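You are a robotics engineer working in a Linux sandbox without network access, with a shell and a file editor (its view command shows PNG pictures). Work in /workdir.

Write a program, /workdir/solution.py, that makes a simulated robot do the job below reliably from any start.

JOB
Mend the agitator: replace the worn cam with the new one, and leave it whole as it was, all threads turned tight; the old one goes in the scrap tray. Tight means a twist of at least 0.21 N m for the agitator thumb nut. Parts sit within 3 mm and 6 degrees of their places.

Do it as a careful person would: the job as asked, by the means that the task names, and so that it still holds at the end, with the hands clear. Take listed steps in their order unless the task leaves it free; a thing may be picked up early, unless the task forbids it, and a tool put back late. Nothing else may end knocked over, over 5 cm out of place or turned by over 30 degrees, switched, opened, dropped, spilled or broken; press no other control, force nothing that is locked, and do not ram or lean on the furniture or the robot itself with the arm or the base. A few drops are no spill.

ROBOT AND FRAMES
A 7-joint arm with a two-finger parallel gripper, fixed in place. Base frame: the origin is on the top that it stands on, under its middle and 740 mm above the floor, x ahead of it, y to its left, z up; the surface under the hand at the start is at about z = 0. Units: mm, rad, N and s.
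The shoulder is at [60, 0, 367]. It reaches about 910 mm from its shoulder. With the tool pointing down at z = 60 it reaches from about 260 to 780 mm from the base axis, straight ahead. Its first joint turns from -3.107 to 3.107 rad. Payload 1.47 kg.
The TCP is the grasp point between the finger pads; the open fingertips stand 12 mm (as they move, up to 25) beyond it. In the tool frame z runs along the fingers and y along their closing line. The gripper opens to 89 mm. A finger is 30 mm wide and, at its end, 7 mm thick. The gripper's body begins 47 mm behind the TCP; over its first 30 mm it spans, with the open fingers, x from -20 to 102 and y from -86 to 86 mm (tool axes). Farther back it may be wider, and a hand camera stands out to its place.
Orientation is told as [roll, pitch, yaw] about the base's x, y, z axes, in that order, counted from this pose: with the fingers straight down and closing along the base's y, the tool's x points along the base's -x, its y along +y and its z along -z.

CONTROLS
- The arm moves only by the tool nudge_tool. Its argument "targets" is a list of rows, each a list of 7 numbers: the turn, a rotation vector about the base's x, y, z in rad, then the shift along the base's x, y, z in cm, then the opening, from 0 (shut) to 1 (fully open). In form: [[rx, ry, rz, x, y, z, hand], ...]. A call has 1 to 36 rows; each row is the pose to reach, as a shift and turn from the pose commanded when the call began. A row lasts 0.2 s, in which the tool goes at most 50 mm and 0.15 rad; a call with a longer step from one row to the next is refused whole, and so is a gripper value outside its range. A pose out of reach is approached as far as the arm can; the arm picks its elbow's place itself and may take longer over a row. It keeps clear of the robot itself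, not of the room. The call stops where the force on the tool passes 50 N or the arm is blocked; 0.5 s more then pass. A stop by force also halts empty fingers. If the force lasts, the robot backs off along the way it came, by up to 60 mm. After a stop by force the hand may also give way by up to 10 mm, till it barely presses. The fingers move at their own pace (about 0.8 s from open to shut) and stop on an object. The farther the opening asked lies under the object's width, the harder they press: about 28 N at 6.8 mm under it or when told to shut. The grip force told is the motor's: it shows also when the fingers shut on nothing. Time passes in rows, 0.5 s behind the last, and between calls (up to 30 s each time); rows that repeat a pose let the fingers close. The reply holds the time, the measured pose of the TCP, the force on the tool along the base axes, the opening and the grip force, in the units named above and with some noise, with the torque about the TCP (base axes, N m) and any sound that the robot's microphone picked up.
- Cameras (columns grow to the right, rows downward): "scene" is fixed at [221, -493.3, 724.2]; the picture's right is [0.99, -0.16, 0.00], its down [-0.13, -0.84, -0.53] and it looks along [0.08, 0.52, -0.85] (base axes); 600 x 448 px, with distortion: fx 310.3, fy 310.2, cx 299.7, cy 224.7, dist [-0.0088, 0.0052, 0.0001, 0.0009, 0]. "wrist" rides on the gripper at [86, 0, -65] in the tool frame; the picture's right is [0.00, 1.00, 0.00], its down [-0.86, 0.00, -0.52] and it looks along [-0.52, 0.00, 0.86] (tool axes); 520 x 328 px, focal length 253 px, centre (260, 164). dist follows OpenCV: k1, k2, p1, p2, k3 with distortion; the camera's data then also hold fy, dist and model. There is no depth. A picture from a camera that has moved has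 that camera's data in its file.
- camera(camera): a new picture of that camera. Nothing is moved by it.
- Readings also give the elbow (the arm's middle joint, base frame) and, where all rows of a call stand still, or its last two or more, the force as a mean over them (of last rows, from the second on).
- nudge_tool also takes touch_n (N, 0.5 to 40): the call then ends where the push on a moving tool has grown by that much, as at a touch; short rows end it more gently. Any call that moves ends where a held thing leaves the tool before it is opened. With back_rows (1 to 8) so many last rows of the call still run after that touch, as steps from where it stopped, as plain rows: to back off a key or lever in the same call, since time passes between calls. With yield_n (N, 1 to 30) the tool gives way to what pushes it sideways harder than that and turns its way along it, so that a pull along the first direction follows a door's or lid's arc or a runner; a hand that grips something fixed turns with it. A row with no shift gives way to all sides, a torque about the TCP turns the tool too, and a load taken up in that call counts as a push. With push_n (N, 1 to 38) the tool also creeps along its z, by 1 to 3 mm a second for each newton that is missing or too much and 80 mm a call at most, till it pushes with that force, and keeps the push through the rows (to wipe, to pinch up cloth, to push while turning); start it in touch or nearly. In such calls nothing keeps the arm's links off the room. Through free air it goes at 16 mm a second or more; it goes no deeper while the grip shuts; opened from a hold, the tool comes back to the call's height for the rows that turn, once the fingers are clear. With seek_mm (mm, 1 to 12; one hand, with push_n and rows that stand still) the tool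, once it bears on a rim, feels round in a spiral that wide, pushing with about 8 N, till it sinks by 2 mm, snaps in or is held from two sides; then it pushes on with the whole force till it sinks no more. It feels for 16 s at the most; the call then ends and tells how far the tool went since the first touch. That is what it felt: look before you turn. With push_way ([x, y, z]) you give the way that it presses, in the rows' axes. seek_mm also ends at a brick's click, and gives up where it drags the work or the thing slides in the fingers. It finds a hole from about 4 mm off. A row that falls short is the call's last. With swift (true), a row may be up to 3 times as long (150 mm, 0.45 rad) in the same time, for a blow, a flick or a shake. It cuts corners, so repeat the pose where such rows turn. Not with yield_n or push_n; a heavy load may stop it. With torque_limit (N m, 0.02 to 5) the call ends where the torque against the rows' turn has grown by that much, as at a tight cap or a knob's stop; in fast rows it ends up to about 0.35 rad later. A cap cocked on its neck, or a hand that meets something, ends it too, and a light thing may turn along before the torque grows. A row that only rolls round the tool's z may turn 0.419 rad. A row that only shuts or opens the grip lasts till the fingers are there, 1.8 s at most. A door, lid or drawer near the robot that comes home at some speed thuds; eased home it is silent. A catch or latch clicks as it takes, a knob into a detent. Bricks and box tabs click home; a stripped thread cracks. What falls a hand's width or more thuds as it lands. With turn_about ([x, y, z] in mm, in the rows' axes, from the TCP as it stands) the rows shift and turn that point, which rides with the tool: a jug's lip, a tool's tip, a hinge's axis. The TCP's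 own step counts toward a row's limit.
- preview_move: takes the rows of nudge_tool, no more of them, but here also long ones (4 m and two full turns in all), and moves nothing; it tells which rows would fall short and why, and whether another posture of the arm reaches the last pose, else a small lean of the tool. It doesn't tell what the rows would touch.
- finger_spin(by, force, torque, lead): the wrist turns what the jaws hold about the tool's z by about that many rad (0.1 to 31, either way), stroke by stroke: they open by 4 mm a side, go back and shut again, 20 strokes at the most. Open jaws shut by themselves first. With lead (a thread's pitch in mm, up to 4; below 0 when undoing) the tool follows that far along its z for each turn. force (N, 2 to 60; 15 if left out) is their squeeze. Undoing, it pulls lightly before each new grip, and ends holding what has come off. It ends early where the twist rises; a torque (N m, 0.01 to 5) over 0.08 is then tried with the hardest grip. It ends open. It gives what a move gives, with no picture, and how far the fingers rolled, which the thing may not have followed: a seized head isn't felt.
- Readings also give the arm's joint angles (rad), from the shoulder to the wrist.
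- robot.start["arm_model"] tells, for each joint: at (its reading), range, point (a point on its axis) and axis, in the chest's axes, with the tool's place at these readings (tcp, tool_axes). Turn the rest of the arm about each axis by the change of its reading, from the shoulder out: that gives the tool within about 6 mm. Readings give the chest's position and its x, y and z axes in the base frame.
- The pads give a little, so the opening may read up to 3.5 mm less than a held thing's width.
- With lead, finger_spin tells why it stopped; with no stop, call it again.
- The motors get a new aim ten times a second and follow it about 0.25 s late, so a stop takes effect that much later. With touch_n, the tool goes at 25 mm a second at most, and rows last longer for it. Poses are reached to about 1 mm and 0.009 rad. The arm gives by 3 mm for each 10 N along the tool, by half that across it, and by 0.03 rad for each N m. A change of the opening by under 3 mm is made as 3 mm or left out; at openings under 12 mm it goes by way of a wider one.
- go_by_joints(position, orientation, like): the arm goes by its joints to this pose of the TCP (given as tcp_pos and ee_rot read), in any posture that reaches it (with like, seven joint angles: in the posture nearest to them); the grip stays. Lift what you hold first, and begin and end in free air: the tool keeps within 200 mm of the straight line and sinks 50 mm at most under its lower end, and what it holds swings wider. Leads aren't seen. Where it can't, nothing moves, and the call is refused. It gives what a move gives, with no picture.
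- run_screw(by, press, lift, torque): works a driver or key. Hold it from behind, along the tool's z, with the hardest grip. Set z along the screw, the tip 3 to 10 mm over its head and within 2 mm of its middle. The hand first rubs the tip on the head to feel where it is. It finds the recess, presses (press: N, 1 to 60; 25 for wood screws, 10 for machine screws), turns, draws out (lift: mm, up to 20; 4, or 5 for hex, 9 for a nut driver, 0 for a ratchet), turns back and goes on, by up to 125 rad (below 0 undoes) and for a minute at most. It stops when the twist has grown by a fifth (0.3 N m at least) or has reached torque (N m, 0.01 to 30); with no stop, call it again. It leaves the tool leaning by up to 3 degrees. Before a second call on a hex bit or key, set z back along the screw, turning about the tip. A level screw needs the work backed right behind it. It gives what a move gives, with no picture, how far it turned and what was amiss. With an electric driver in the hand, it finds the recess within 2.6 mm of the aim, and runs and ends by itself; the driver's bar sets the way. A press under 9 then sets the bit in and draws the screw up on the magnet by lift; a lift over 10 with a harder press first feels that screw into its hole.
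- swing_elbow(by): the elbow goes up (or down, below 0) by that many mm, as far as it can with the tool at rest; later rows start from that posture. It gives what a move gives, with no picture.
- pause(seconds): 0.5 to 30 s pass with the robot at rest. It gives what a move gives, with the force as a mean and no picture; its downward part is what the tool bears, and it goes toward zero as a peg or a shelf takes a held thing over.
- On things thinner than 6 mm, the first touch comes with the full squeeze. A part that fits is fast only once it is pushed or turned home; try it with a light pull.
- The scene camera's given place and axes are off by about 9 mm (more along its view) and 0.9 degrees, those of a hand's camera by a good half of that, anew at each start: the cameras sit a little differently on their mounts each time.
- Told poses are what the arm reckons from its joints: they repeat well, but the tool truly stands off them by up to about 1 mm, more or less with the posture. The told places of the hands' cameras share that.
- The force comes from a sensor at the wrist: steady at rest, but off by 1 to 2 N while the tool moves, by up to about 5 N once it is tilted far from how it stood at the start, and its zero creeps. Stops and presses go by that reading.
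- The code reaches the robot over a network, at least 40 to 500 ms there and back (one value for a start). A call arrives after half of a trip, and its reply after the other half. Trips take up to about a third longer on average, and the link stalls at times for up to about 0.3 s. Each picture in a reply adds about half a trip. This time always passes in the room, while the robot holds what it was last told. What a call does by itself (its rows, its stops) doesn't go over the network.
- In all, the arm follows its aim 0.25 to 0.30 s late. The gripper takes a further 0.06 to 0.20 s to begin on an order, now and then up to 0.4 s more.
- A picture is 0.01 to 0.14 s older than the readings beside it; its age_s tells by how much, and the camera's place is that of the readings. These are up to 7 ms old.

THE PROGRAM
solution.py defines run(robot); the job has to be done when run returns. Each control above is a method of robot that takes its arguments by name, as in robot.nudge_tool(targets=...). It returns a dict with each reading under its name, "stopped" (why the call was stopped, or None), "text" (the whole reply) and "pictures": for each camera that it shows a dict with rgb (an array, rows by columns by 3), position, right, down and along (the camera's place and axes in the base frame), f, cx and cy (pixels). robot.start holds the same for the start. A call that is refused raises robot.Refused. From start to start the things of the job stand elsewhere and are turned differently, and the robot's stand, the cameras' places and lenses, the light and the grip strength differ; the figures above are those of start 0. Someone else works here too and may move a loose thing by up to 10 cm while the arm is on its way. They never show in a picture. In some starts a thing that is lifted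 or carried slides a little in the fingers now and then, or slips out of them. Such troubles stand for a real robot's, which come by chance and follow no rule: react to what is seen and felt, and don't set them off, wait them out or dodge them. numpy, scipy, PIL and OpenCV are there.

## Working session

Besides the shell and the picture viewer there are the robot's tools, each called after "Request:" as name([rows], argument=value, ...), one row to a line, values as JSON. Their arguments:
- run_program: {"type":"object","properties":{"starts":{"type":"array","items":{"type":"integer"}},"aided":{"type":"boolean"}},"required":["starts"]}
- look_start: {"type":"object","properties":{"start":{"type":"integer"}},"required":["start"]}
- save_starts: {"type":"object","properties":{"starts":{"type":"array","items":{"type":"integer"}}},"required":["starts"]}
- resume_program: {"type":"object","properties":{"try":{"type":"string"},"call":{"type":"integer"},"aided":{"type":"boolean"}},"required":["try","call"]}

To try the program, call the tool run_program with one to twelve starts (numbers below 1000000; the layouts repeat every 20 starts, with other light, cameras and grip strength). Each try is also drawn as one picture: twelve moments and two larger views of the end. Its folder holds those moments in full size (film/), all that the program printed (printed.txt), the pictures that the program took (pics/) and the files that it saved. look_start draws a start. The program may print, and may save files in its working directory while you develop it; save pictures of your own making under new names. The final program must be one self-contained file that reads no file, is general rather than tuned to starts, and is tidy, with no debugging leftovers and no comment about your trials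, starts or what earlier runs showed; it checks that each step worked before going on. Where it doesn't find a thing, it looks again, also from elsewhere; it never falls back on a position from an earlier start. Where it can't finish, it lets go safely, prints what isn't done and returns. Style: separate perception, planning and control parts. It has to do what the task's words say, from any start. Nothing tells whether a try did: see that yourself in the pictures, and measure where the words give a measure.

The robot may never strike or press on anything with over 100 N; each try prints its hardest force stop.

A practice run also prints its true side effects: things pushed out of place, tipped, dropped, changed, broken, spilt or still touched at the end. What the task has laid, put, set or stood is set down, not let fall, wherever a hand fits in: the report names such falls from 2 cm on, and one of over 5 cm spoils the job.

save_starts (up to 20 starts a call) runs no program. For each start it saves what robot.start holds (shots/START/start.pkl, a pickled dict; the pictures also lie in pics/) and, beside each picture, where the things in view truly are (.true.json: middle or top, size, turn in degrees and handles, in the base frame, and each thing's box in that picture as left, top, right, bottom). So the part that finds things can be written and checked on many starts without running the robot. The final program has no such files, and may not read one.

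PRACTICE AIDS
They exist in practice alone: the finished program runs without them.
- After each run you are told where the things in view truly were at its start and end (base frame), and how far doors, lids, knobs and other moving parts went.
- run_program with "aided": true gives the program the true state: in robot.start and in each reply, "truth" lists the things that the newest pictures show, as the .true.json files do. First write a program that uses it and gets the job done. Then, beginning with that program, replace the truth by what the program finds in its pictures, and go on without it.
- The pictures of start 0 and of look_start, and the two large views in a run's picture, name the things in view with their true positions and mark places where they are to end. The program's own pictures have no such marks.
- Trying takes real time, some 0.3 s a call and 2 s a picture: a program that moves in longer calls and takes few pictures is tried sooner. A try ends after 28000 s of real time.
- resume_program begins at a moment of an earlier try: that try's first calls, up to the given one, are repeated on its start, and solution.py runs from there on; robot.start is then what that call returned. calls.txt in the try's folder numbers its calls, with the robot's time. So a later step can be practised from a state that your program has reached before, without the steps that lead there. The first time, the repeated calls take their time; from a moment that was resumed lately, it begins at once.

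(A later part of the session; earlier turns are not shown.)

```bash
cd /workdir && ls && ls src dev runs | head -100 && wc -l src/* && cat dev/build.sh && cat dev/harness.py
```

```text
__pycache__
dev
pics
runs
shots
solution.py
src
src_v1
start0
dev:
build.sh
cal16.pkl
cal18.pkl
cal19.pkl
cal2.pkl
cal3.pkl
cal4.pkl
collect1.py
crop.py
harness.py
lib0.py
m_s0.png
m_s1.png
m_w.png
mont.py
mounts.py
sol.py
t_cal.py
t_hand.py
t_map.py
t_radii.py
t_spot.py
tab.py
tight.py
v.png
v2.png
view.py
x1.py
x2.py
x3.py
x4.py
zoom.py

runs:
002_start1
003_start0
004_start0
005_start0
006_start0
007_start0
008_start0
009_start0
010_start0
011_start0
012_start0
013_start15
013_start16
013_start18
013_start19
013_start2
013_start3
013_start4
014_start5
014_start6
015_start0
015_start1
015_start10
015_start11
015_start12
015_start15
015_start2
015_start3
015_start4
015_start7
015_start8
015_start9
016_start7
017_start7
018_start10
019_start15
020_start0

src:
a2_parts.py
a_head.py
b_picture.py
c_find.py
d_plan.py
e_arm.py
f_job.py
  108 src/a2_parts.py
   94 src/a_head.py
  118 src/b_picture.py
  295 src/c_find.py
  298 src/d_plan.py
  174 src/e_arm.py
  622 src/f_job.py
 1709 total
#!/bin/sh
cd /workdir; cat src/a_head.py src/a2_parts.py src/[b-z]*.py > dev/sol.py
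if [ "$1" = final ]; then cp dev/sol.py solution.py; else cat dev/sol.py dev/harness.py $1 > solution.py; fi
python3 -m py_compile solution.py


# ---------------- development harness ----------------
import pickle as _pk, inspect as _ins, traceback as _tb, time as _time, re as _re
np.set_printoptions(precision=2,suppress=True,linewidth=220)
_LOG=open('log.txt','w'); _SHOTS=[]; _STATE={}
def _log(*a): print(*a,file=_LOG,flush=True)
_NAMES={'softener cup':'softener cup','thumb nut':'agitator thumb nut','seal':'agitator seal','worn cam':'worn cam','new cam':'new cam'}
def _truth(part):
    for t in _STATE.get('truth') or []:
        if t['name']==_NAMES[part.name]: return t
def _where(): return '>'.join(f.function for f in reversed(_ins.stack(0)[2:12]) if f.function not in ('run','_run','<lambda>','send','<module>','w','_run_code','_run_module_as_main','<genexpr>','call','persist'))
class _Proxy:
    def __init__(s,r): s._r=r; s.start=r.start; s.Refused=r.Refused; s.n=0
    def __getattr__(s,name):
        def call(**kw):
            s.n+=1
            try: r=getattr(s._r,name)(**kw)
            except s._r.Refused as e: _log(f'#{s.n} REFUSED',name,_where(),e); raise
            if name=='camera':
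                _STATE['truth']=r.get('truth'); m=_STATE['m']
                _SHOTS.append(dict(n=s.n,where=_where(),pic=r['pictures'][kw['camera']],truth=r.get('truth'),mount=m.mount,gains=m.gains,pos=m.arm.position,axes=m.arm.axes,width=m.arm.width,held=m.held and m.held.name,grip=m.held and (m.grip.middle,m.grip.axis)))
                _log(f'#{s.n} PIC {len(_SHOTS)-1}',_where())
            elif name=='preview_move': _log(f'#{s.n} PREVIEW',_where(),r['text'][:200])
            else:
                ex=[x for x in r['text'].split('\n') if not x.startswith(('time','tcp_pos','ee_rot','force','moment','grip_width','grasp_force','joint','elbow','chest','stopped in','mean force','stops so far'))]
                q=r['joint angles']
                _log(f"#{s.n} t{r['time']} {_where()} p{r['tcp_pos']} y{r['ee_rot'][2]} F{r['force']} Mz{r['moment'][2]} w{r['grip_width']}/{r['grasp_force']} q3 {q[2]} q7 {q[6]}",('STOP '+r['stopped'][8:75]) if r['stopped'] else '',*ex)
            return r
        return call
def _fmt(x):
    if isinstance(x,Pose): return f'{x.middle} ax{x.axis}'
    if isinstance(x,Plate): return f'{x.middle[:2]} {np.degrees(x.yaw):.0f}'
    if isinstance(x,(tuple,list)): return '('+', '.join(_fmt(y) for y in x[:4])+')'
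    if isinstance(x,np.ndarray) and x.shape==(3,3): y,s=yaw_and_swing(x); return f'yaw{y:.2f} lean{s[1]:.2f}'
    if isinstance(x,float): return f'{x:.3f}'
    return str(x)
def _wrapf(f):
    def w(*a,**k):
        t0=_time.process_time(); r=f(*a,**k); part=next((x for x in a if isinstance(x,Part)),None); t=part and _truth(part)
        _log('   =',f.__name__,part.name if part else '',_fmt(r),f"| TRUE {t['centre']} y{t['yaw']} t{t['tilt']}" if t else '',f'err {r.middle-t["centre"]}' if t and isinstance(r,Pose) else '',f'{_time.process_time()-t0:.1f}s')
        return r
    return w
for _n in 'spot_agitator calibrate board_yaw find_tray find_standing fit_pose find_in_hand dog_turn find_anyhow find_on_shaft'.split():
    if _n in globals(): globals()[_n]=_wrapf(globals()[_n])
for _c,_ns in ((Bench,'plan_put plan_grasp lean_for_tray plan_righting'),(Mender,'twist holds_fast')):
    for _n in _ns.split():
        if hasattr(_c,_n): setattr(_c,_n,_wrapf(getattr(_c,_n)))
_init=Mender.__init__
def _i(s,r): _init(s,r); _STATE['m']=s
Mender.__init__=_i
def _ti(s,*a): Exception.__init__(s,*a); _log('!!! TROUBLE',type(s).__name__,*a,_where())
Trouble.__init__=_ti
_run=run
def run(robot):
    try: _run(_Proxy(robot))
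    finally:
        for x in _SHOTS: x['pic']=dict(x['pic'],rgb=cv2.imencode('.png',x['pic']['rgb'])[1])
        _pk.dump(_SHOTS,open('shots.pkl','wb'))
        b=_STATE['m'].bench
        if b is not None: cv2.imwrite('map.png',np.clip(b.heights()**.5*15,0,255).astype(np.uint8).T[::-1])
```

```bash
cd /workdir && cat src/a_head.py src/a2_parts.py src/b_picture.py
```

```text
"""Mend the agitator: swap its worn cam for the new one and put it together again.

Lengths are in mm, angles in rad, places in the robot's base frame unless said otherwise.
"""
from contextlib import suppress
from dataclasses import dataclass, field, replace
from functools import cache, cached_property

import cv2
import numpy as np
from scipy import ndimage
from scipy.optimize import least_squares
from scipy.spatial.transform import Rotation

# ======================================================================================
# Geometry
# ======================================================================================

UP = np.array([0.0, 0.0, 1.0])
TOOL_DOWN = np.diag([-1.0, 1.0, -1.0])
SHOULDER = np.array([60.0, 0.0, 367.0])
FULL_OPENING = 89.0


class Trouble(Exception):
    """A step did not work."""


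def turn(vector):
    return Rotation.from_rotvec(vector).as_matrix()


def turn_vector(matrix):
    return Rotation.from_matrix(matrix).as_rotvec()


def unit(vectors):
    return vectors / np.maximum(np.linalg.norm(vectors, axis=-1, keepdims=True), 1e-12)


def turn_between(a, b):
    """The shortest turn that takes the unit vector a to b, or to each of an array of them."""
    normal = np.cross(a, b) + [1e-10, 0.0, 0.0]
    return turn(unit(normal) * np.arctan2(np.linalg.norm(normal, axis=-1), b @ a)[..., None])


def wrap(angle, period=2 * np.pi):
    return (angle + period / 2) % period - period / 2


def heading(angle):
    return np.array([np.cos(angle), np.sin(angle), 0.0])


def at_height(point, z):
    return np.array([point[0], point[1], z], float)


def gap(a, b):
    """The level distance between two points."""
    return float(np.hypot(a[0] - b[0], a[1] - b[1]))


def direction(vector):
    return np.arctan2(vector[1], vector[0])


def bearing(point):
    """The direction of a point from the shoulder."""
    return direction(point - SHOULDER)


def tool_axes(yaw, lean=0.0):
    """The tool pointing down, leaning about its closing line; above 0 the camera rises."""
    return turn(yaw * UP) @ turn([0.0, lean, 0.0]) @ TOOL_DOWN


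def yaw_and_swing(axes):
    """Split tool axes into a yaw and a lean (a turn vector, before the yaw)."""
    upright = turn_between(-axes[:, 2], UP) @ axes @ TOOL_DOWN
    yaw = direction(upright[:, 0])
    return yaw, turn_vector(turn(-yaw * UP) @ axes @ TOOL_DOWN)


def easy_yaw(point):
    """The yaw at which the wrist joint is in the middle of its range."""
    return bearing(point) + np.pi


def tip_reach(opening):
    """How far the fingertips stand beyond the TCP; the fingers swing on 55 mm links."""
    return np.sqrt(55.0 ** 2 - (opening / 2 - 9.0) ** 2) - 30.0


# ======================================================================================
# The things of the job
# ======================================================================================

@dataclass(frozen=True)
class Part:
    """A round part of the agitator."""
    name: str
    colour: str
    height: float
    radius: float        # of its top
    foot_radius: float
    hole: float          # radius of its bore
    band: float          # how far down from the top its wall has its colour
    width: float         # what the jaws read on it
    depth: float         # how far the fingertips go down its side
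    seat: float          # height of its foot on the agitator

    @property
    def flat(self):
        """Whether it is a disc that is the same on both faces."""
        return self.height < self.radius


CUP = Part("softener cup", "blue", 76.0, 29.0, 29.0, 25.8, 76.0, 58.0, 33.0, 176.0)
NUT = Part("thumb nut", "steel", 14.0, 15.45, 15.45, 3.95, 0.0, 30.5, 12.0, 199.0)
SEAL = Part("seal", "black", 9.0, 18.2, 18.2, 4.1, 9.0, 35.5, 7.5, 190.0)
WORN_CAM = Part("worn cam", "ochre", 34.0, 21.4, 19.4, 8.25, 12.0, 42.0, 12.0, 156.0)
NEW_CAM = Part("new cam", "green", 34.0, 21.4, 19.4, 8.25, 12.0, 42.0, 12.0, 156.0)

BOARD_HALF, BOARD_TOP = 115.0, 16.0
SKIRT_RADIUS, SKIRT_EDGE = 100.0, 20.0
AUGER_RADIUS, AUGER_FOOT, AUGER_TOP = 48.0, 86.0, 176.0
STUD_TOP = 206.5
PITCH = 1.25
CUP_DEPTH = 30.0              # from its rim to its floor; from its foot it is deeper
KNURL = np.pi / 5             # the grip on a knurled rim repeats after this turn
TRAY_HALF, TRAY_FLOOR, TRAY_RIM = np.array([80.0, 60.0]), 4.0, 30.0


@dataclass
class Pose:
    """Where a part is: its middle, and its axis from foot to top."""
    middle: np.ndarray
    axis: np.ndarray = field(default_factory=UP.copy)

    @property
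    def tilt(self):
        return float(np.arccos(np.clip(self.axis[2], -1, 1)))

    @property
    def upright(self):
        return self.tilt < 0.1

    def into(self, position, axes):
        return Pose((self.middle - position) @ axes, self.axis @ axes)

    def out_of(self, position, axes):
        return Pose(position + axes @ self.middle, axes @ self.axis)


def standing(part, place, floor):
    return Pose(at_height(place, floor + part.height / 2))


@dataclass
class Plate:
    """Where the agitator's board or the tray stands."""
    middle: np.ndarray
    yaw: float

    def local(self, points):
        return (np.asarray(points)[..., :2] - self.middle[:2]) @ turn(self.yaw * UP)[:2, :2]

    def covers(self, points, half):
        return np.all(np.abs(self.local(points)) <= half, axis=-1)


def ring(radius, z=0.0, count=48):
    """Points on a level circle about the z axis."""
    angles = np.arange(count) * 2 * np.pi / count
    return np.column_stack([radius * np.cos(angles), radius * np.sin(angles), np.full(count, z)])


def outline(part, pose):
    """Points on the rims of a part's top and foot."""
    rims = np.vstack([ring(part.radius, part.height / 2, 24), ring(part.foot_radius, -part.height / 2, 24)])
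    return pose.middle + rims @ turn_between(UP, pose.axis).T


def lowest(part, pose):
    return outline(part, pose)[:, 2].min()


def box(xs, ys, zs, step):
    """Points that fill a box."""
    sides = [np.linspace(a, b, int(np.ceil(abs(b - a) / step)) + 1) for a, b in (xs, ys, zs)]
    return np.stack(np.meshgrid(*sides), -1).reshape(-1, 3)


def finger_boxes(opening):
    """The fingers and their knuckles, in the tool frame."""
    half = opening / 2
    return [shape for side in (-1, 1) for shape in (
        box((-15, 15), (side * half, side * (half + 11)), (-20, tip_reach(opening)), 8),
        box((-18, 18), (side * half, side * (half + 42)), (-75, -18), 12))]


# ======================================================================================
# Perception: pictures
# ======================================================================================

# Hue range (degrees), saturation range and value range of each colour.
COLOURS = {
    "blue": ((190, 240), (0.36, 1.0), (0.06, 2.0)),
    "green": ((110, 175), (0.30, 1.0), (0.08, 2.0)),
    "ochre": ((31, 60), (0.55, 1.0), (0.15, 2.0)),
    "red": ((-25, 9), (0.45, 1.0), (0.12, 2.0)),
    "board": ((20, 50), (0.33, 0.85), (0.33, 2.0)),
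    "black": ((-180, 180), (0.0, 0.30), (0.0, 0.40)),
    "steel": ((-180, 180), (0.0, 0.36), (0.12, 2.0)),
    "white": ((-180, 180), (0.0, 0.28), (0.36, 2.0)),
}


class Picture:
    """A picture with its camera.

    mount corrects the told camera by a turn and a shift in its own axes, gains balance its
    white, and hidden marks the pixels that the hand covers.
    """

    def __init__(self, shot, mount=(0.0,) * 6, gains=(1.0,) * 3):
        self.shot = shot
        self.height, self.width = shot["rgb"].shape[:2]
        self.focal = np.array([shot["f"], shot.get("fy", shot["f"])])
        self.middle = np.array([shot["cx"], shot["cy"]]) - 0.5
        self.hidden = np.zeros((self.height, self.width), np.uint8)
        self.remount(np.asarray(mount))
        self.rebalance(gains)

    def rebalance(self, gains):
        rgb = (np.asarray(self.shot["rgb"]) / 255.0 * gains).astype(np.float32)
        self.smooth = cv2.GaussianBlur(rgb, (0, 0), 0.6)
        self.hsv = cv2.cvtColor(cv2.GaussianBlur(rgb, (0, 0), 1.0), cv2.COLOR_RGB2HSV)
        self.masks = {}

    @cached_property
    def grain(self):
        """The doubled direction of the colour gradient, as long as 1 at a clear edge."""
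        across, down = (cv2.Sobel(self.smooth, -1, *order, scale=1 / 8) for order in ((1, 0), (0, 1)))
        uu, vv, uv = (cv2.GaussianBlur((a * b).sum(axis=2), (0, 0), 0.7)
                      for a, b in ((across, across), (down, down), (across, down)))
        noise = max(4 * float(np.median(uu + vv)), 1.5e-4)
        return np.stack([uu - vv, 2 * uv], -1) / (uu + vv + noise)[..., None]

    def remount(self, mount):
        told = np.array([self.shot["right"], self.shot["down"], self.shot["along"]], float).T
        self.axes = told @ turn(mount[:3])
        self.position = np.array(self.shot["position"], float) + told @ mount[3:]

    def project(self, points):
        local = (points - self.position) @ self.axes
        return local[..., :2] / np.maximum(local[..., 2:], 1e-3) * self.focal + self.middle

    def on_level(self, pixels, z):
        """Where the rays of pixels meet the height z."""
        slopes = (np.asarray(pixels, float) - self.middle) / self.focal
        rays = np.concatenate([slopes, np.ones_like(slopes[..., :1])], -1) @ self.axes.T
        return self.position + rays * (z - self.position[2]) / np.minimum(rays[..., 2:], -1e-3)

    def shows(self, pixels, margin=1.0):
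        u, v = pixels[..., 0], pixels[..., 1]
        return ((u >= margin) & (u <= self.width - 1 - margin)
                & (v >= margin) & (v <= self.height - 1 - margin))

    def sees(self, pixels):
        return self.shows(pixels) & (sample(self.hidden, pixels) < 0.5)

    def hide(self, points):
        """Mark what lies behind a convex thing as hidden."""
        points = points[(points - self.position) @ self.axes[:, 2] > 20]
        cv2.fillConvexPoly(self.hidden, cv2.convexHull(self.project(points).astype(np.int32)), 1)

    def mask(self, colour):
        """1 where the picture has a colour, else 0."""
        if colour not in self.masks:
            (hue0, hue1), (sat0, sat1), (val0, val1) = COLOURS[colour]
            hue, sat, val = np.moveaxis(self.hsv, -1, 0)
            self.masks[colour] = (((hue - hue0) % 360 <= hue1 - hue0) & (sat >= sat0) & (sat <= sat1)
                                  & (val >= val0) & (val <= val1)).astype(np.float32)
        return self.masks[colour]


def sample(image, pixels):
    """An image's values at an array of pixels."""
    flat = np.clip(pixels, -10, 2000).astype(np.float32).reshape(-1, 2)
    rows = np.resize(flat, (len(flat) // 1000 + 1, 1000, 2))
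    values = cv2.remap(image.astype(np.float32, copy=False), rows, None, cv2.INTER_LINEAR,
                       borderMode=cv2.BORDER_REPLICATE)
    return values.reshape(-1, *image.shape[2:])[:len(flat)].reshape(pixels.shape[:-1] + image.shape[2:])


def nearest_edges(picture, pixels, normals, reach):
    """The strongest edge within reach pixels along each normal: its pixels and its contrast."""
    step = 0.25
    offsets = np.arange(-reach - 1.0, reach + 1.0 + step / 2, step)
    profiles = sample(picture.smooth, pixels[:, None] + offsets[:, None] * normals[:, None])
    slope = ndimage.gaussian_filter1d(profiles, 2.0, axis=1, order=1, mode="nearest") / step
    strength = np.linalg.norm(slope, axis=2)[:, 3:-3]
    peaks = (strength[:, 1:-1] >= strength[:, :-2]) & (strength[:, 1:-1] > strength[:, 2:])
    best = np.argmax(strength[:, 1:-1] * peaks, axis=1) + 1
    rows = np.arange(len(pixels))
    before, peak, after = (strength[rows, best + k] for k in (-1, 0, 1))
    shift = np.clip(0.5 * (before - after) / np.minimum(before - 2 * peak + after, -1e-9), -1, 1)
    edges = pixels + (offsets[best + 3] + shift * step)[:, None] * normals
    return edges, peak * (peaks.any(axis=1) & picture.shows(pixels, reach + 2))


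def blobs(mask, least_area=12):
    """The pixels of each connected patch of a mask."""
    count, labels, stats, _ = cv2.connectedComponentsWithStats(mask.astype(np.uint8))
    return [np.argwhere(labels == k)[:, ::-1].astype(float)
            for k in range(1, count) if stats[k, cv2.CC_STAT_AREA] >= least_area]
```

```bash
cd /workdir && cat src/c_find.py
```

```text
# ======================================================================================
# Perception: things
# ======================================================================================

@dataclass
class Rims:
    """Points on the round edges of a thing, from its middle, with the faces that meet there."""
    points: np.ndarray
    tangents: np.ndarray
    faces: np.ndarray
    walls: np.ndarray

    @classmethod
    def round(cls, edges, count):
        """edges: (radius, height over the middle, end: +1 top or -1 foot, is it an outer edge)."""
        rows = []
        for radius, height, end, outer in edges:
            spokes = ring(1.0, 0.0, count if radius > 10 else count // 2)
            face = np.tile(UP * end, (len(spokes), 1))
            rows.append([spokes * radius + UP * height, np.cross(UP, spokes), face, spokes if outer else face])
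        return cls(*(np.vstack(column) for column in zip(*rows)))

    @classmethod
    def of(cls, part, axis, count=32):
        """The rims of a part, for one axis or an array of them."""
        half = part.height / 2
        rims = cls.round([(part.radius, half, 1, True), (part.hole, half, 1, False),
                          (part.foot_radius, -half, -1, True), (part.hole, -half, -1, False)], count)
        frames = np.swapaxes(turn_between(UP, axis), -1, -2)
        return cls(*(column @ frames for column in vars(rims).values()))

    def drawn(self, picture, middles):
        """The rims' pixels, their normals and which of them show, for one middle or an array of them."""
        points = np.asarray(middles)[..., None, :] + self.points
        sight = unit(picture.position - points)
        facing = (np.sum(sight * self.faces, -1) > 0.15) | (np.sum(sight * self.walls, -1) > 0.25)
        pixels = picture.project(points)
        along = unit(picture.project(points + 0.1 * self.tangents) - pixels)
        return pixels, along[..., ::-1] * [1, -1], facing & picture.shows(pixels)


def rim_scores(picture, rims, middles):
    """How well the picture's edges run along the rims, from 0 to 1, for each of many middles."""
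    pixels, normals, shown = rims.drawn(picture, middles)
    grain = sample(picture.grain, pixels)
    u, v = normals[..., 0], normals[..., 1]
    agreement = grain[..., 0] * (u * u - v * v) + grain[..., 1] * 2 * u * v
    return (agreement * shown).sum(axis=-1) / np.maximum(shown.sum(axis=-1), 0.25 * shown.shape[-1])


def rim_edges(picture, rims, middle, reach):
    """Pair the rim points with the edges near them: points, edge pixels, normals."""
    pixels, normals, shown = rims.drawn(picture, middle)
    edges, contrast = nearest_edges(picture, pixels, normals, reach)
    clear = shown & (contrast > 0.012)
    return rims.points[clear], edges[clear], normals[clear]


def grid_around(middle, reach, step):
    return middle + box((-reach, reach), (-reach, reach), (0, 0), step)


def colour_share(picture, colour, points):
    """The share of the points (the last axis but one) that are seen to have a colour."""
    pixels = picture.project(points)
    return (sample(picture.mask(colour), pixels) * picture.shows(pixels)).mean(axis=-1)


def spot_agitator(pictures):
    """The rough place of the whole agitator: a blue cup over a white skirt on a wooden board."""
    places = box((-900, 900), (-900, 900), (0, 0), 8)
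    cup = np.vstack([ring(18, z, 4) for z in (190, 215, 240)])
    skirt = ring(75, 35, 10)
    board = ring(110, BOARD_TOP, 12)
    total, best = np.zeros(len(places)), np.zeros(len(places))
    for picture in pictures:
        blue, white, wood = (colour_share(picture, colour, places[:, None] + points)
                             for colour, points in (("blue", cup), ("white", skirt), ("board", board)))
        score = (blue + 0.1) * (white + 0.1) * (wood + 0.1)
        total += score
        best = np.maximum(best, score)
    k = np.argmax(total)
    return places[k] if best[k] > 0.15 else None


def calibrate(views, guess):
    """The hand camera's mount and the agitator's axis, from views of the cup and the skirt.

    The far views come first: they bring the mount near enough to find the cup in the near ones.
    """
    top = CUP.seat + CUP.height
    cup = [(CUP.radius, top, 1, True), (CUP.hole, top, 1, False)]
    skirt = [(SKIRT_RADIUS, SKIRT_EDGE, 1, True)]
    all_rims = Rims.round(cup + skirt + [(CUP.radius, CUP.seat, -1, True)], 72)
    spread = np.array([0.01, 0.01, 0.01, 6.0, 6.0, 6.0, 30.0, 30.0])
    start = np.r_[np.zeros(6), guess[:2]]

    def solve(state, pairs, scale):
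        def misfit(trial):
            for view in views:
                view.remount(trial[:6])
            axis = at_height(trial[6:], 0)
            return np.concatenate([np.sum((view.project(axis + points) - pixels) * normals, axis=1)
                                   for view, points, pixels, normals in pairs] + [(trial - start) / spread])
        fit = least_squares(misfit, state, x_scale=spread, loss="cauchy", f_scale=scale)
        return fit.x, float(np.median(np.abs(misfit(fit.x))))

    def search(view, edges, state, reach):
        rims = Rims.round(edges, 36)
        places = grid_around(at_height(state[6:], 0), reach, reach / 36)
        return (view, rims.points, *rims.drawn(view, places[np.argmax(rim_scores(view, rims, places))])[:2])

    state, error = start, np.inf
    far = [view for view in views if view.position[2] > top + 170]
    for stage, reach in ((far, 54.0), (views, 18.0)):
        state, _ = solve(state, [search(view, edges, state, reach) for view in stage for edges in (cup, skirt)], 3.0)
        for pixels in (2.5, 1.5):
            axis = at_height(state[6:], 0)
            state, error = solve(state, [(view, *rim_edges(view, all_rims, axis, pixels)) for view in stage], 0.4)
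    return (state[:6], at_height(state[6:], 0)) if error < 0.4 else None


def white_gains(views, axis):
    """Colour gains that make the agitator's skirt a warm white."""
    seen = []
    for view in views:
        pixels = view.project(axis + ring(80, 35))
        seen.append(sample(np.asarray(view.shot["rgb"]), pixels)[view.shows(pixels)])
    white = np.median(np.vstack(seen), axis=0)
    return white.mean() / white * [1.02, 1.01, 0.97]


def board_yaw(views, axis):
    """The turn of the square board, within a quarter turn."""
    edge = np.array([turn(k * np.pi / 2 * UP) @ [BOARD_HALF, along, 0.0]
                     for k in range(4) for along in np.linspace(-108, 108, 19)])
    yaws = np.radians(np.arange(-45.0, 45.0))
    score = np.zeros(len(yaws))
    for scale, sign in ((0.96, 1), (1.06, -1)):
        points = at_height(axis, BOARD_TOP) + np.array([edge @ turn(-yaw * UP) for yaw in yaws]) * scale
        score += sign * sum(colour_share(view, "board", points) for view in views)
    return float(yaws[np.argmax(ndimage.gaussian_filter1d(score, 1.5, mode="wrap"))])


def bare_top(views, axis, cells):
    """Which cells are seen to be bare table: those as brown as the top around the board."""
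    distance = np.linalg.norm(cells - axis, axis=-1)
    bare = np.zeros(distance.shape, bool)
    for view in views:
        pixels = view.project(cells)
        seen = view.sees(pixels)
        near = seen & (distance > 170) & (distance < 260)
        if not near.any():
            continue
        rgb = sample(cv2.GaussianBlur(view.smooth, (0, 0), 1.5), pixels)
        hue = wrap(cv2.cvtColor(rgb, cv2.COLOR_RGB2HSV)[..., 0], 360)
        hue -= np.median(hue[near])
        redness = rgb[..., 0] - rgb[..., 1]
        redness /= max(np.median(redness[near]), 1e-3)
        bare |= seen & (hue > -60) & (hue < 10) & (redness > 0.45) & (redness < 2.2)
    labels, _ = ndimage.label(ndimage.binary_opening(ndimage.binary_closing(bare), iterations=2))
    return labels == np.bincount(labels[(distance < 260) & (labels > 0)], minlength=1).argmax()


def find_tray(picture):
    """The red tray and whether all of it is in view, or None."""
    patches = blobs(ndimage.binary_opening(picture.mask("red"), iterations=2), 150)
    best = None
    for pixels in patches:
        points = picture.on_level(pixels, TRAY_RIM - 6)[:, :2]
        (x, y), sides, degrees = cv2.minAreaRect(points.astype(np.float32))
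        if min(sides) < 35 or max(sides) > 220 or gap((x, y), picture.position) > 700:
            continue
        yaw = np.radians(degrees) + (np.pi / 2 if sides[1] > sides[0] else 0.0)
        error = np.abs(np.sort(sides)[::-1] - 2 * TRAY_HALF).max()
        if best is None or error < best[0]:
            best = error, Plate(np.array([x, y, 0.0]), yaw)
    return best and (best[1], best[0] < 16)


def standing_scores(picture, part, middles):
    """How much it looks as if a part stood at each of many middles, by its rims and its top's colour."""
    top = ring((part.radius + part.hole) / 2, part.height / 2, 12)
    colour = colour_share(picture, part.colour, middles[:, None] + top)
    scores = np.zeros(len(middles))
    likely = colour > 0.15
    if likely.any():
        edges = rim_scores(picture, Rims.of(part, UP), middles[likely])
        scores[likely] = edges * (0.6 + 0.4 * np.minimum(colour[likely] / 0.6, 1))
    return scores


def find_standing(picture, part, guess, reach):
    """The part, standing as high as guess does and within reach of it, or None."""
    step = np.linalg.norm(guess.middle - picture.position) / picture.focal[0] * 1.3
    middles = grid_around(guess.middle, reach, step)
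    rough = middles[np.argmax(standing_scores(picture, part, middles))]
    middles = grid_around(rough, 2 * step, step / 3)
    scores = standing_scores(picture, part, middles)
    return Pose(middles[np.argmax(scores)]) if scores.max() > 0.45 else None


def fit_pose(pictures, part, guess, level, height, swing):
    """Fit a part's rims to the edges in the pictures; the last three tell how far guess may be off."""
    freedom = np.array([level, level, height, swing, swing, swing])
    state = np.zeros(6)

    def posed(trial):
        return Pose(guess.middle + trial[:3], turn(trial[3:]) @ guess.axis)

    def misfit(trial, pose, pairs):
        moved = posed(trial)
        frame = turn_between(pose.axis, moved.axis)
        errors = np.concatenate([np.sum((picture.project(moved.middle + points @ frame.T) - pixels) * normals, 1)
                                 for picture, points, pixels, normals in pairs])
        return np.r_[1.5 * errors / (1 + (errors / 0.3) ** 2) ** 0.25, trial / freedom]

    for reach in (2.0, 1.25):
        pose = posed(state)
        pairs = [(picture, *rim_edges(picture, Rims.of(part, pose.axis, 48), pose.middle, reach))
                 for picture in pictures]
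        state = least_squares(misfit, state, x_scale=[1, 1, 1, 0.02, 0.02, 0.02], args=(pose, pairs)).x
    return posed(state)


def find_in_hand(picture, part, expected, closing_line):
    """A held part that may have slid or swung between the pads, or None if it is not seen there."""
    steps = box((-9, 9), (0, 0), (-12, 6), 0.5)
    middles = expected.middle + np.outer(steps[:, 0], np.cross(closing_line, UP)) + np.outer(steps[:, 2], UP)
    doubt = np.abs(steps) @ [0.04, 0.0, 0.008]
    best = 0.3, None
    for swing in np.arange(-5, 6) / 10:
        axis = turn(closing_line * swing) @ expected.axis
        scores = rim_scores(picture, Rims.of(part, axis), middles) - doubt - 0.15 * np.sqrt(abs(swing))
        if scores.max() > best[0]:
            best = scores.max(), Pose(middles[np.argmax(scores)], axis)
    return best[1]


def likely_places(pictures, part, surface):
    """Where on a grid of surface points a patch of a part's colour and size lies, the clearest first."""
    points = surface + UP * min(part.height, part.radius) * 0.8
    size = part.radius / gap(surface[0, 0], surface[0, 1])
    total, count = np.zeros(surface.shape[:2]), np.full(surface.shape[:2], 0.5)
    for picture in pictures:
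        pixels = picture.project(points)
        seen = picture.sees(pixels)
        mask = sample(picture.mask(part.colour), pixels)
        shade = np.log(sample(picture.smooth, pixels) + 0.03)
        (inner, inner_shade), (outer, outer_shade) = (
            [cv2.GaussianBlur(layer, (0, 0), spread * size) for layer in (mask, shade)] for spread in (0.45, 1.6))
        contrast = np.minimum(np.linalg.norm(inner_shade - outer_shade, axis=-1), 0.6)
        total += seen * (inner - outer + 0.5 * inner * contrast)
        count += seen
    score = total / count
    peaks = (score == ndimage.maximum_filter(score, int(3 * size) | 1)) & (score > 0.12)
    return list(points[peaks][np.argsort(-score[peaks])])


def pose_scores(pictures, part, middles, axes):
    """For many poses of a part: the share of it that has its colour, and how well its rims show."""
    top = part.height / 2
    skin = [ring((part.radius + part.hole) / 2, top, 16)]
    if part.band:
        skin += [ring(part.radius - 1, top - part.band * share, 16) for share in (0.1, 0.5, 0.9)]
    points = middles[:, None] + np.vstack(skin) @ np.swapaxes(turn_between(UP, axes), 1, 2)
    rims = Rims.of(part, axes)
    return (np.mean([colour_share(picture, part.colour, points) for picture in pictures], axis=0),
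            np.mean([rim_scores(picture, rims, middles) for picture in pictures], axis=0))


def find_anyhow(pictures, part, place):
    """A part that lies in any way near a place, or None: poses are tried, and the best are varied."""
    random = np.random.default_rng(0)
    poses = np.c_[place + random.uniform(-1, 1, (5000, 3)) * [25, 25, 18], random.normal(size=(5000, 3))]
    for spread in (6.0, 4.0, 3.0, 2.0, 2.0, 1.5, 1.0, 0.7, 0.5, 0.3):
        poses[:, 3:] = unit(poses[:, 3:])
        best = poses[np.argsort(-sum(pose_scores(pictures, part, poses[:, :3], poses[:, 3:])))[:60]]
        varied = np.repeat(best, 20, axis=0) + random.normal(size=(1200, 6)) * spread * np.repeat([1, 0.07], 3)
        varied[::4, 3:] *= -1
        poses = np.vstack([best, varied])
    pose = fit_pose(pictures, part, Pose(best[0, :3], best[0, 3:]), 1.0, 1.0, 0.05)
    colour, rims = pose_scores(pictures, part, pose.middle[None], pose.axis[None])
    return pose if colour > 0.5 and rims > 0.4 else None


def dog_turn(picture, pose):
    """The direction of a cam's four dogs, within a quarter turn; they are duller than its body."""
    angles = direction(picture.position - pose.middle) + np.radians(np.arange(-44.5, 45))
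    spokes = np.array([heading(angle) for angle in angles])
    points = np.array([pose.middle + 18.0 * spokes + rise * UP for rise in (-10, -8, -6, -4)])
    dullness = -sample(picture.hsv[..., 1], picture.project(points)).mean(axis=0)
    return float(np.angle(np.sum(dullness * np.exp(4j * angles))) / 4)
```

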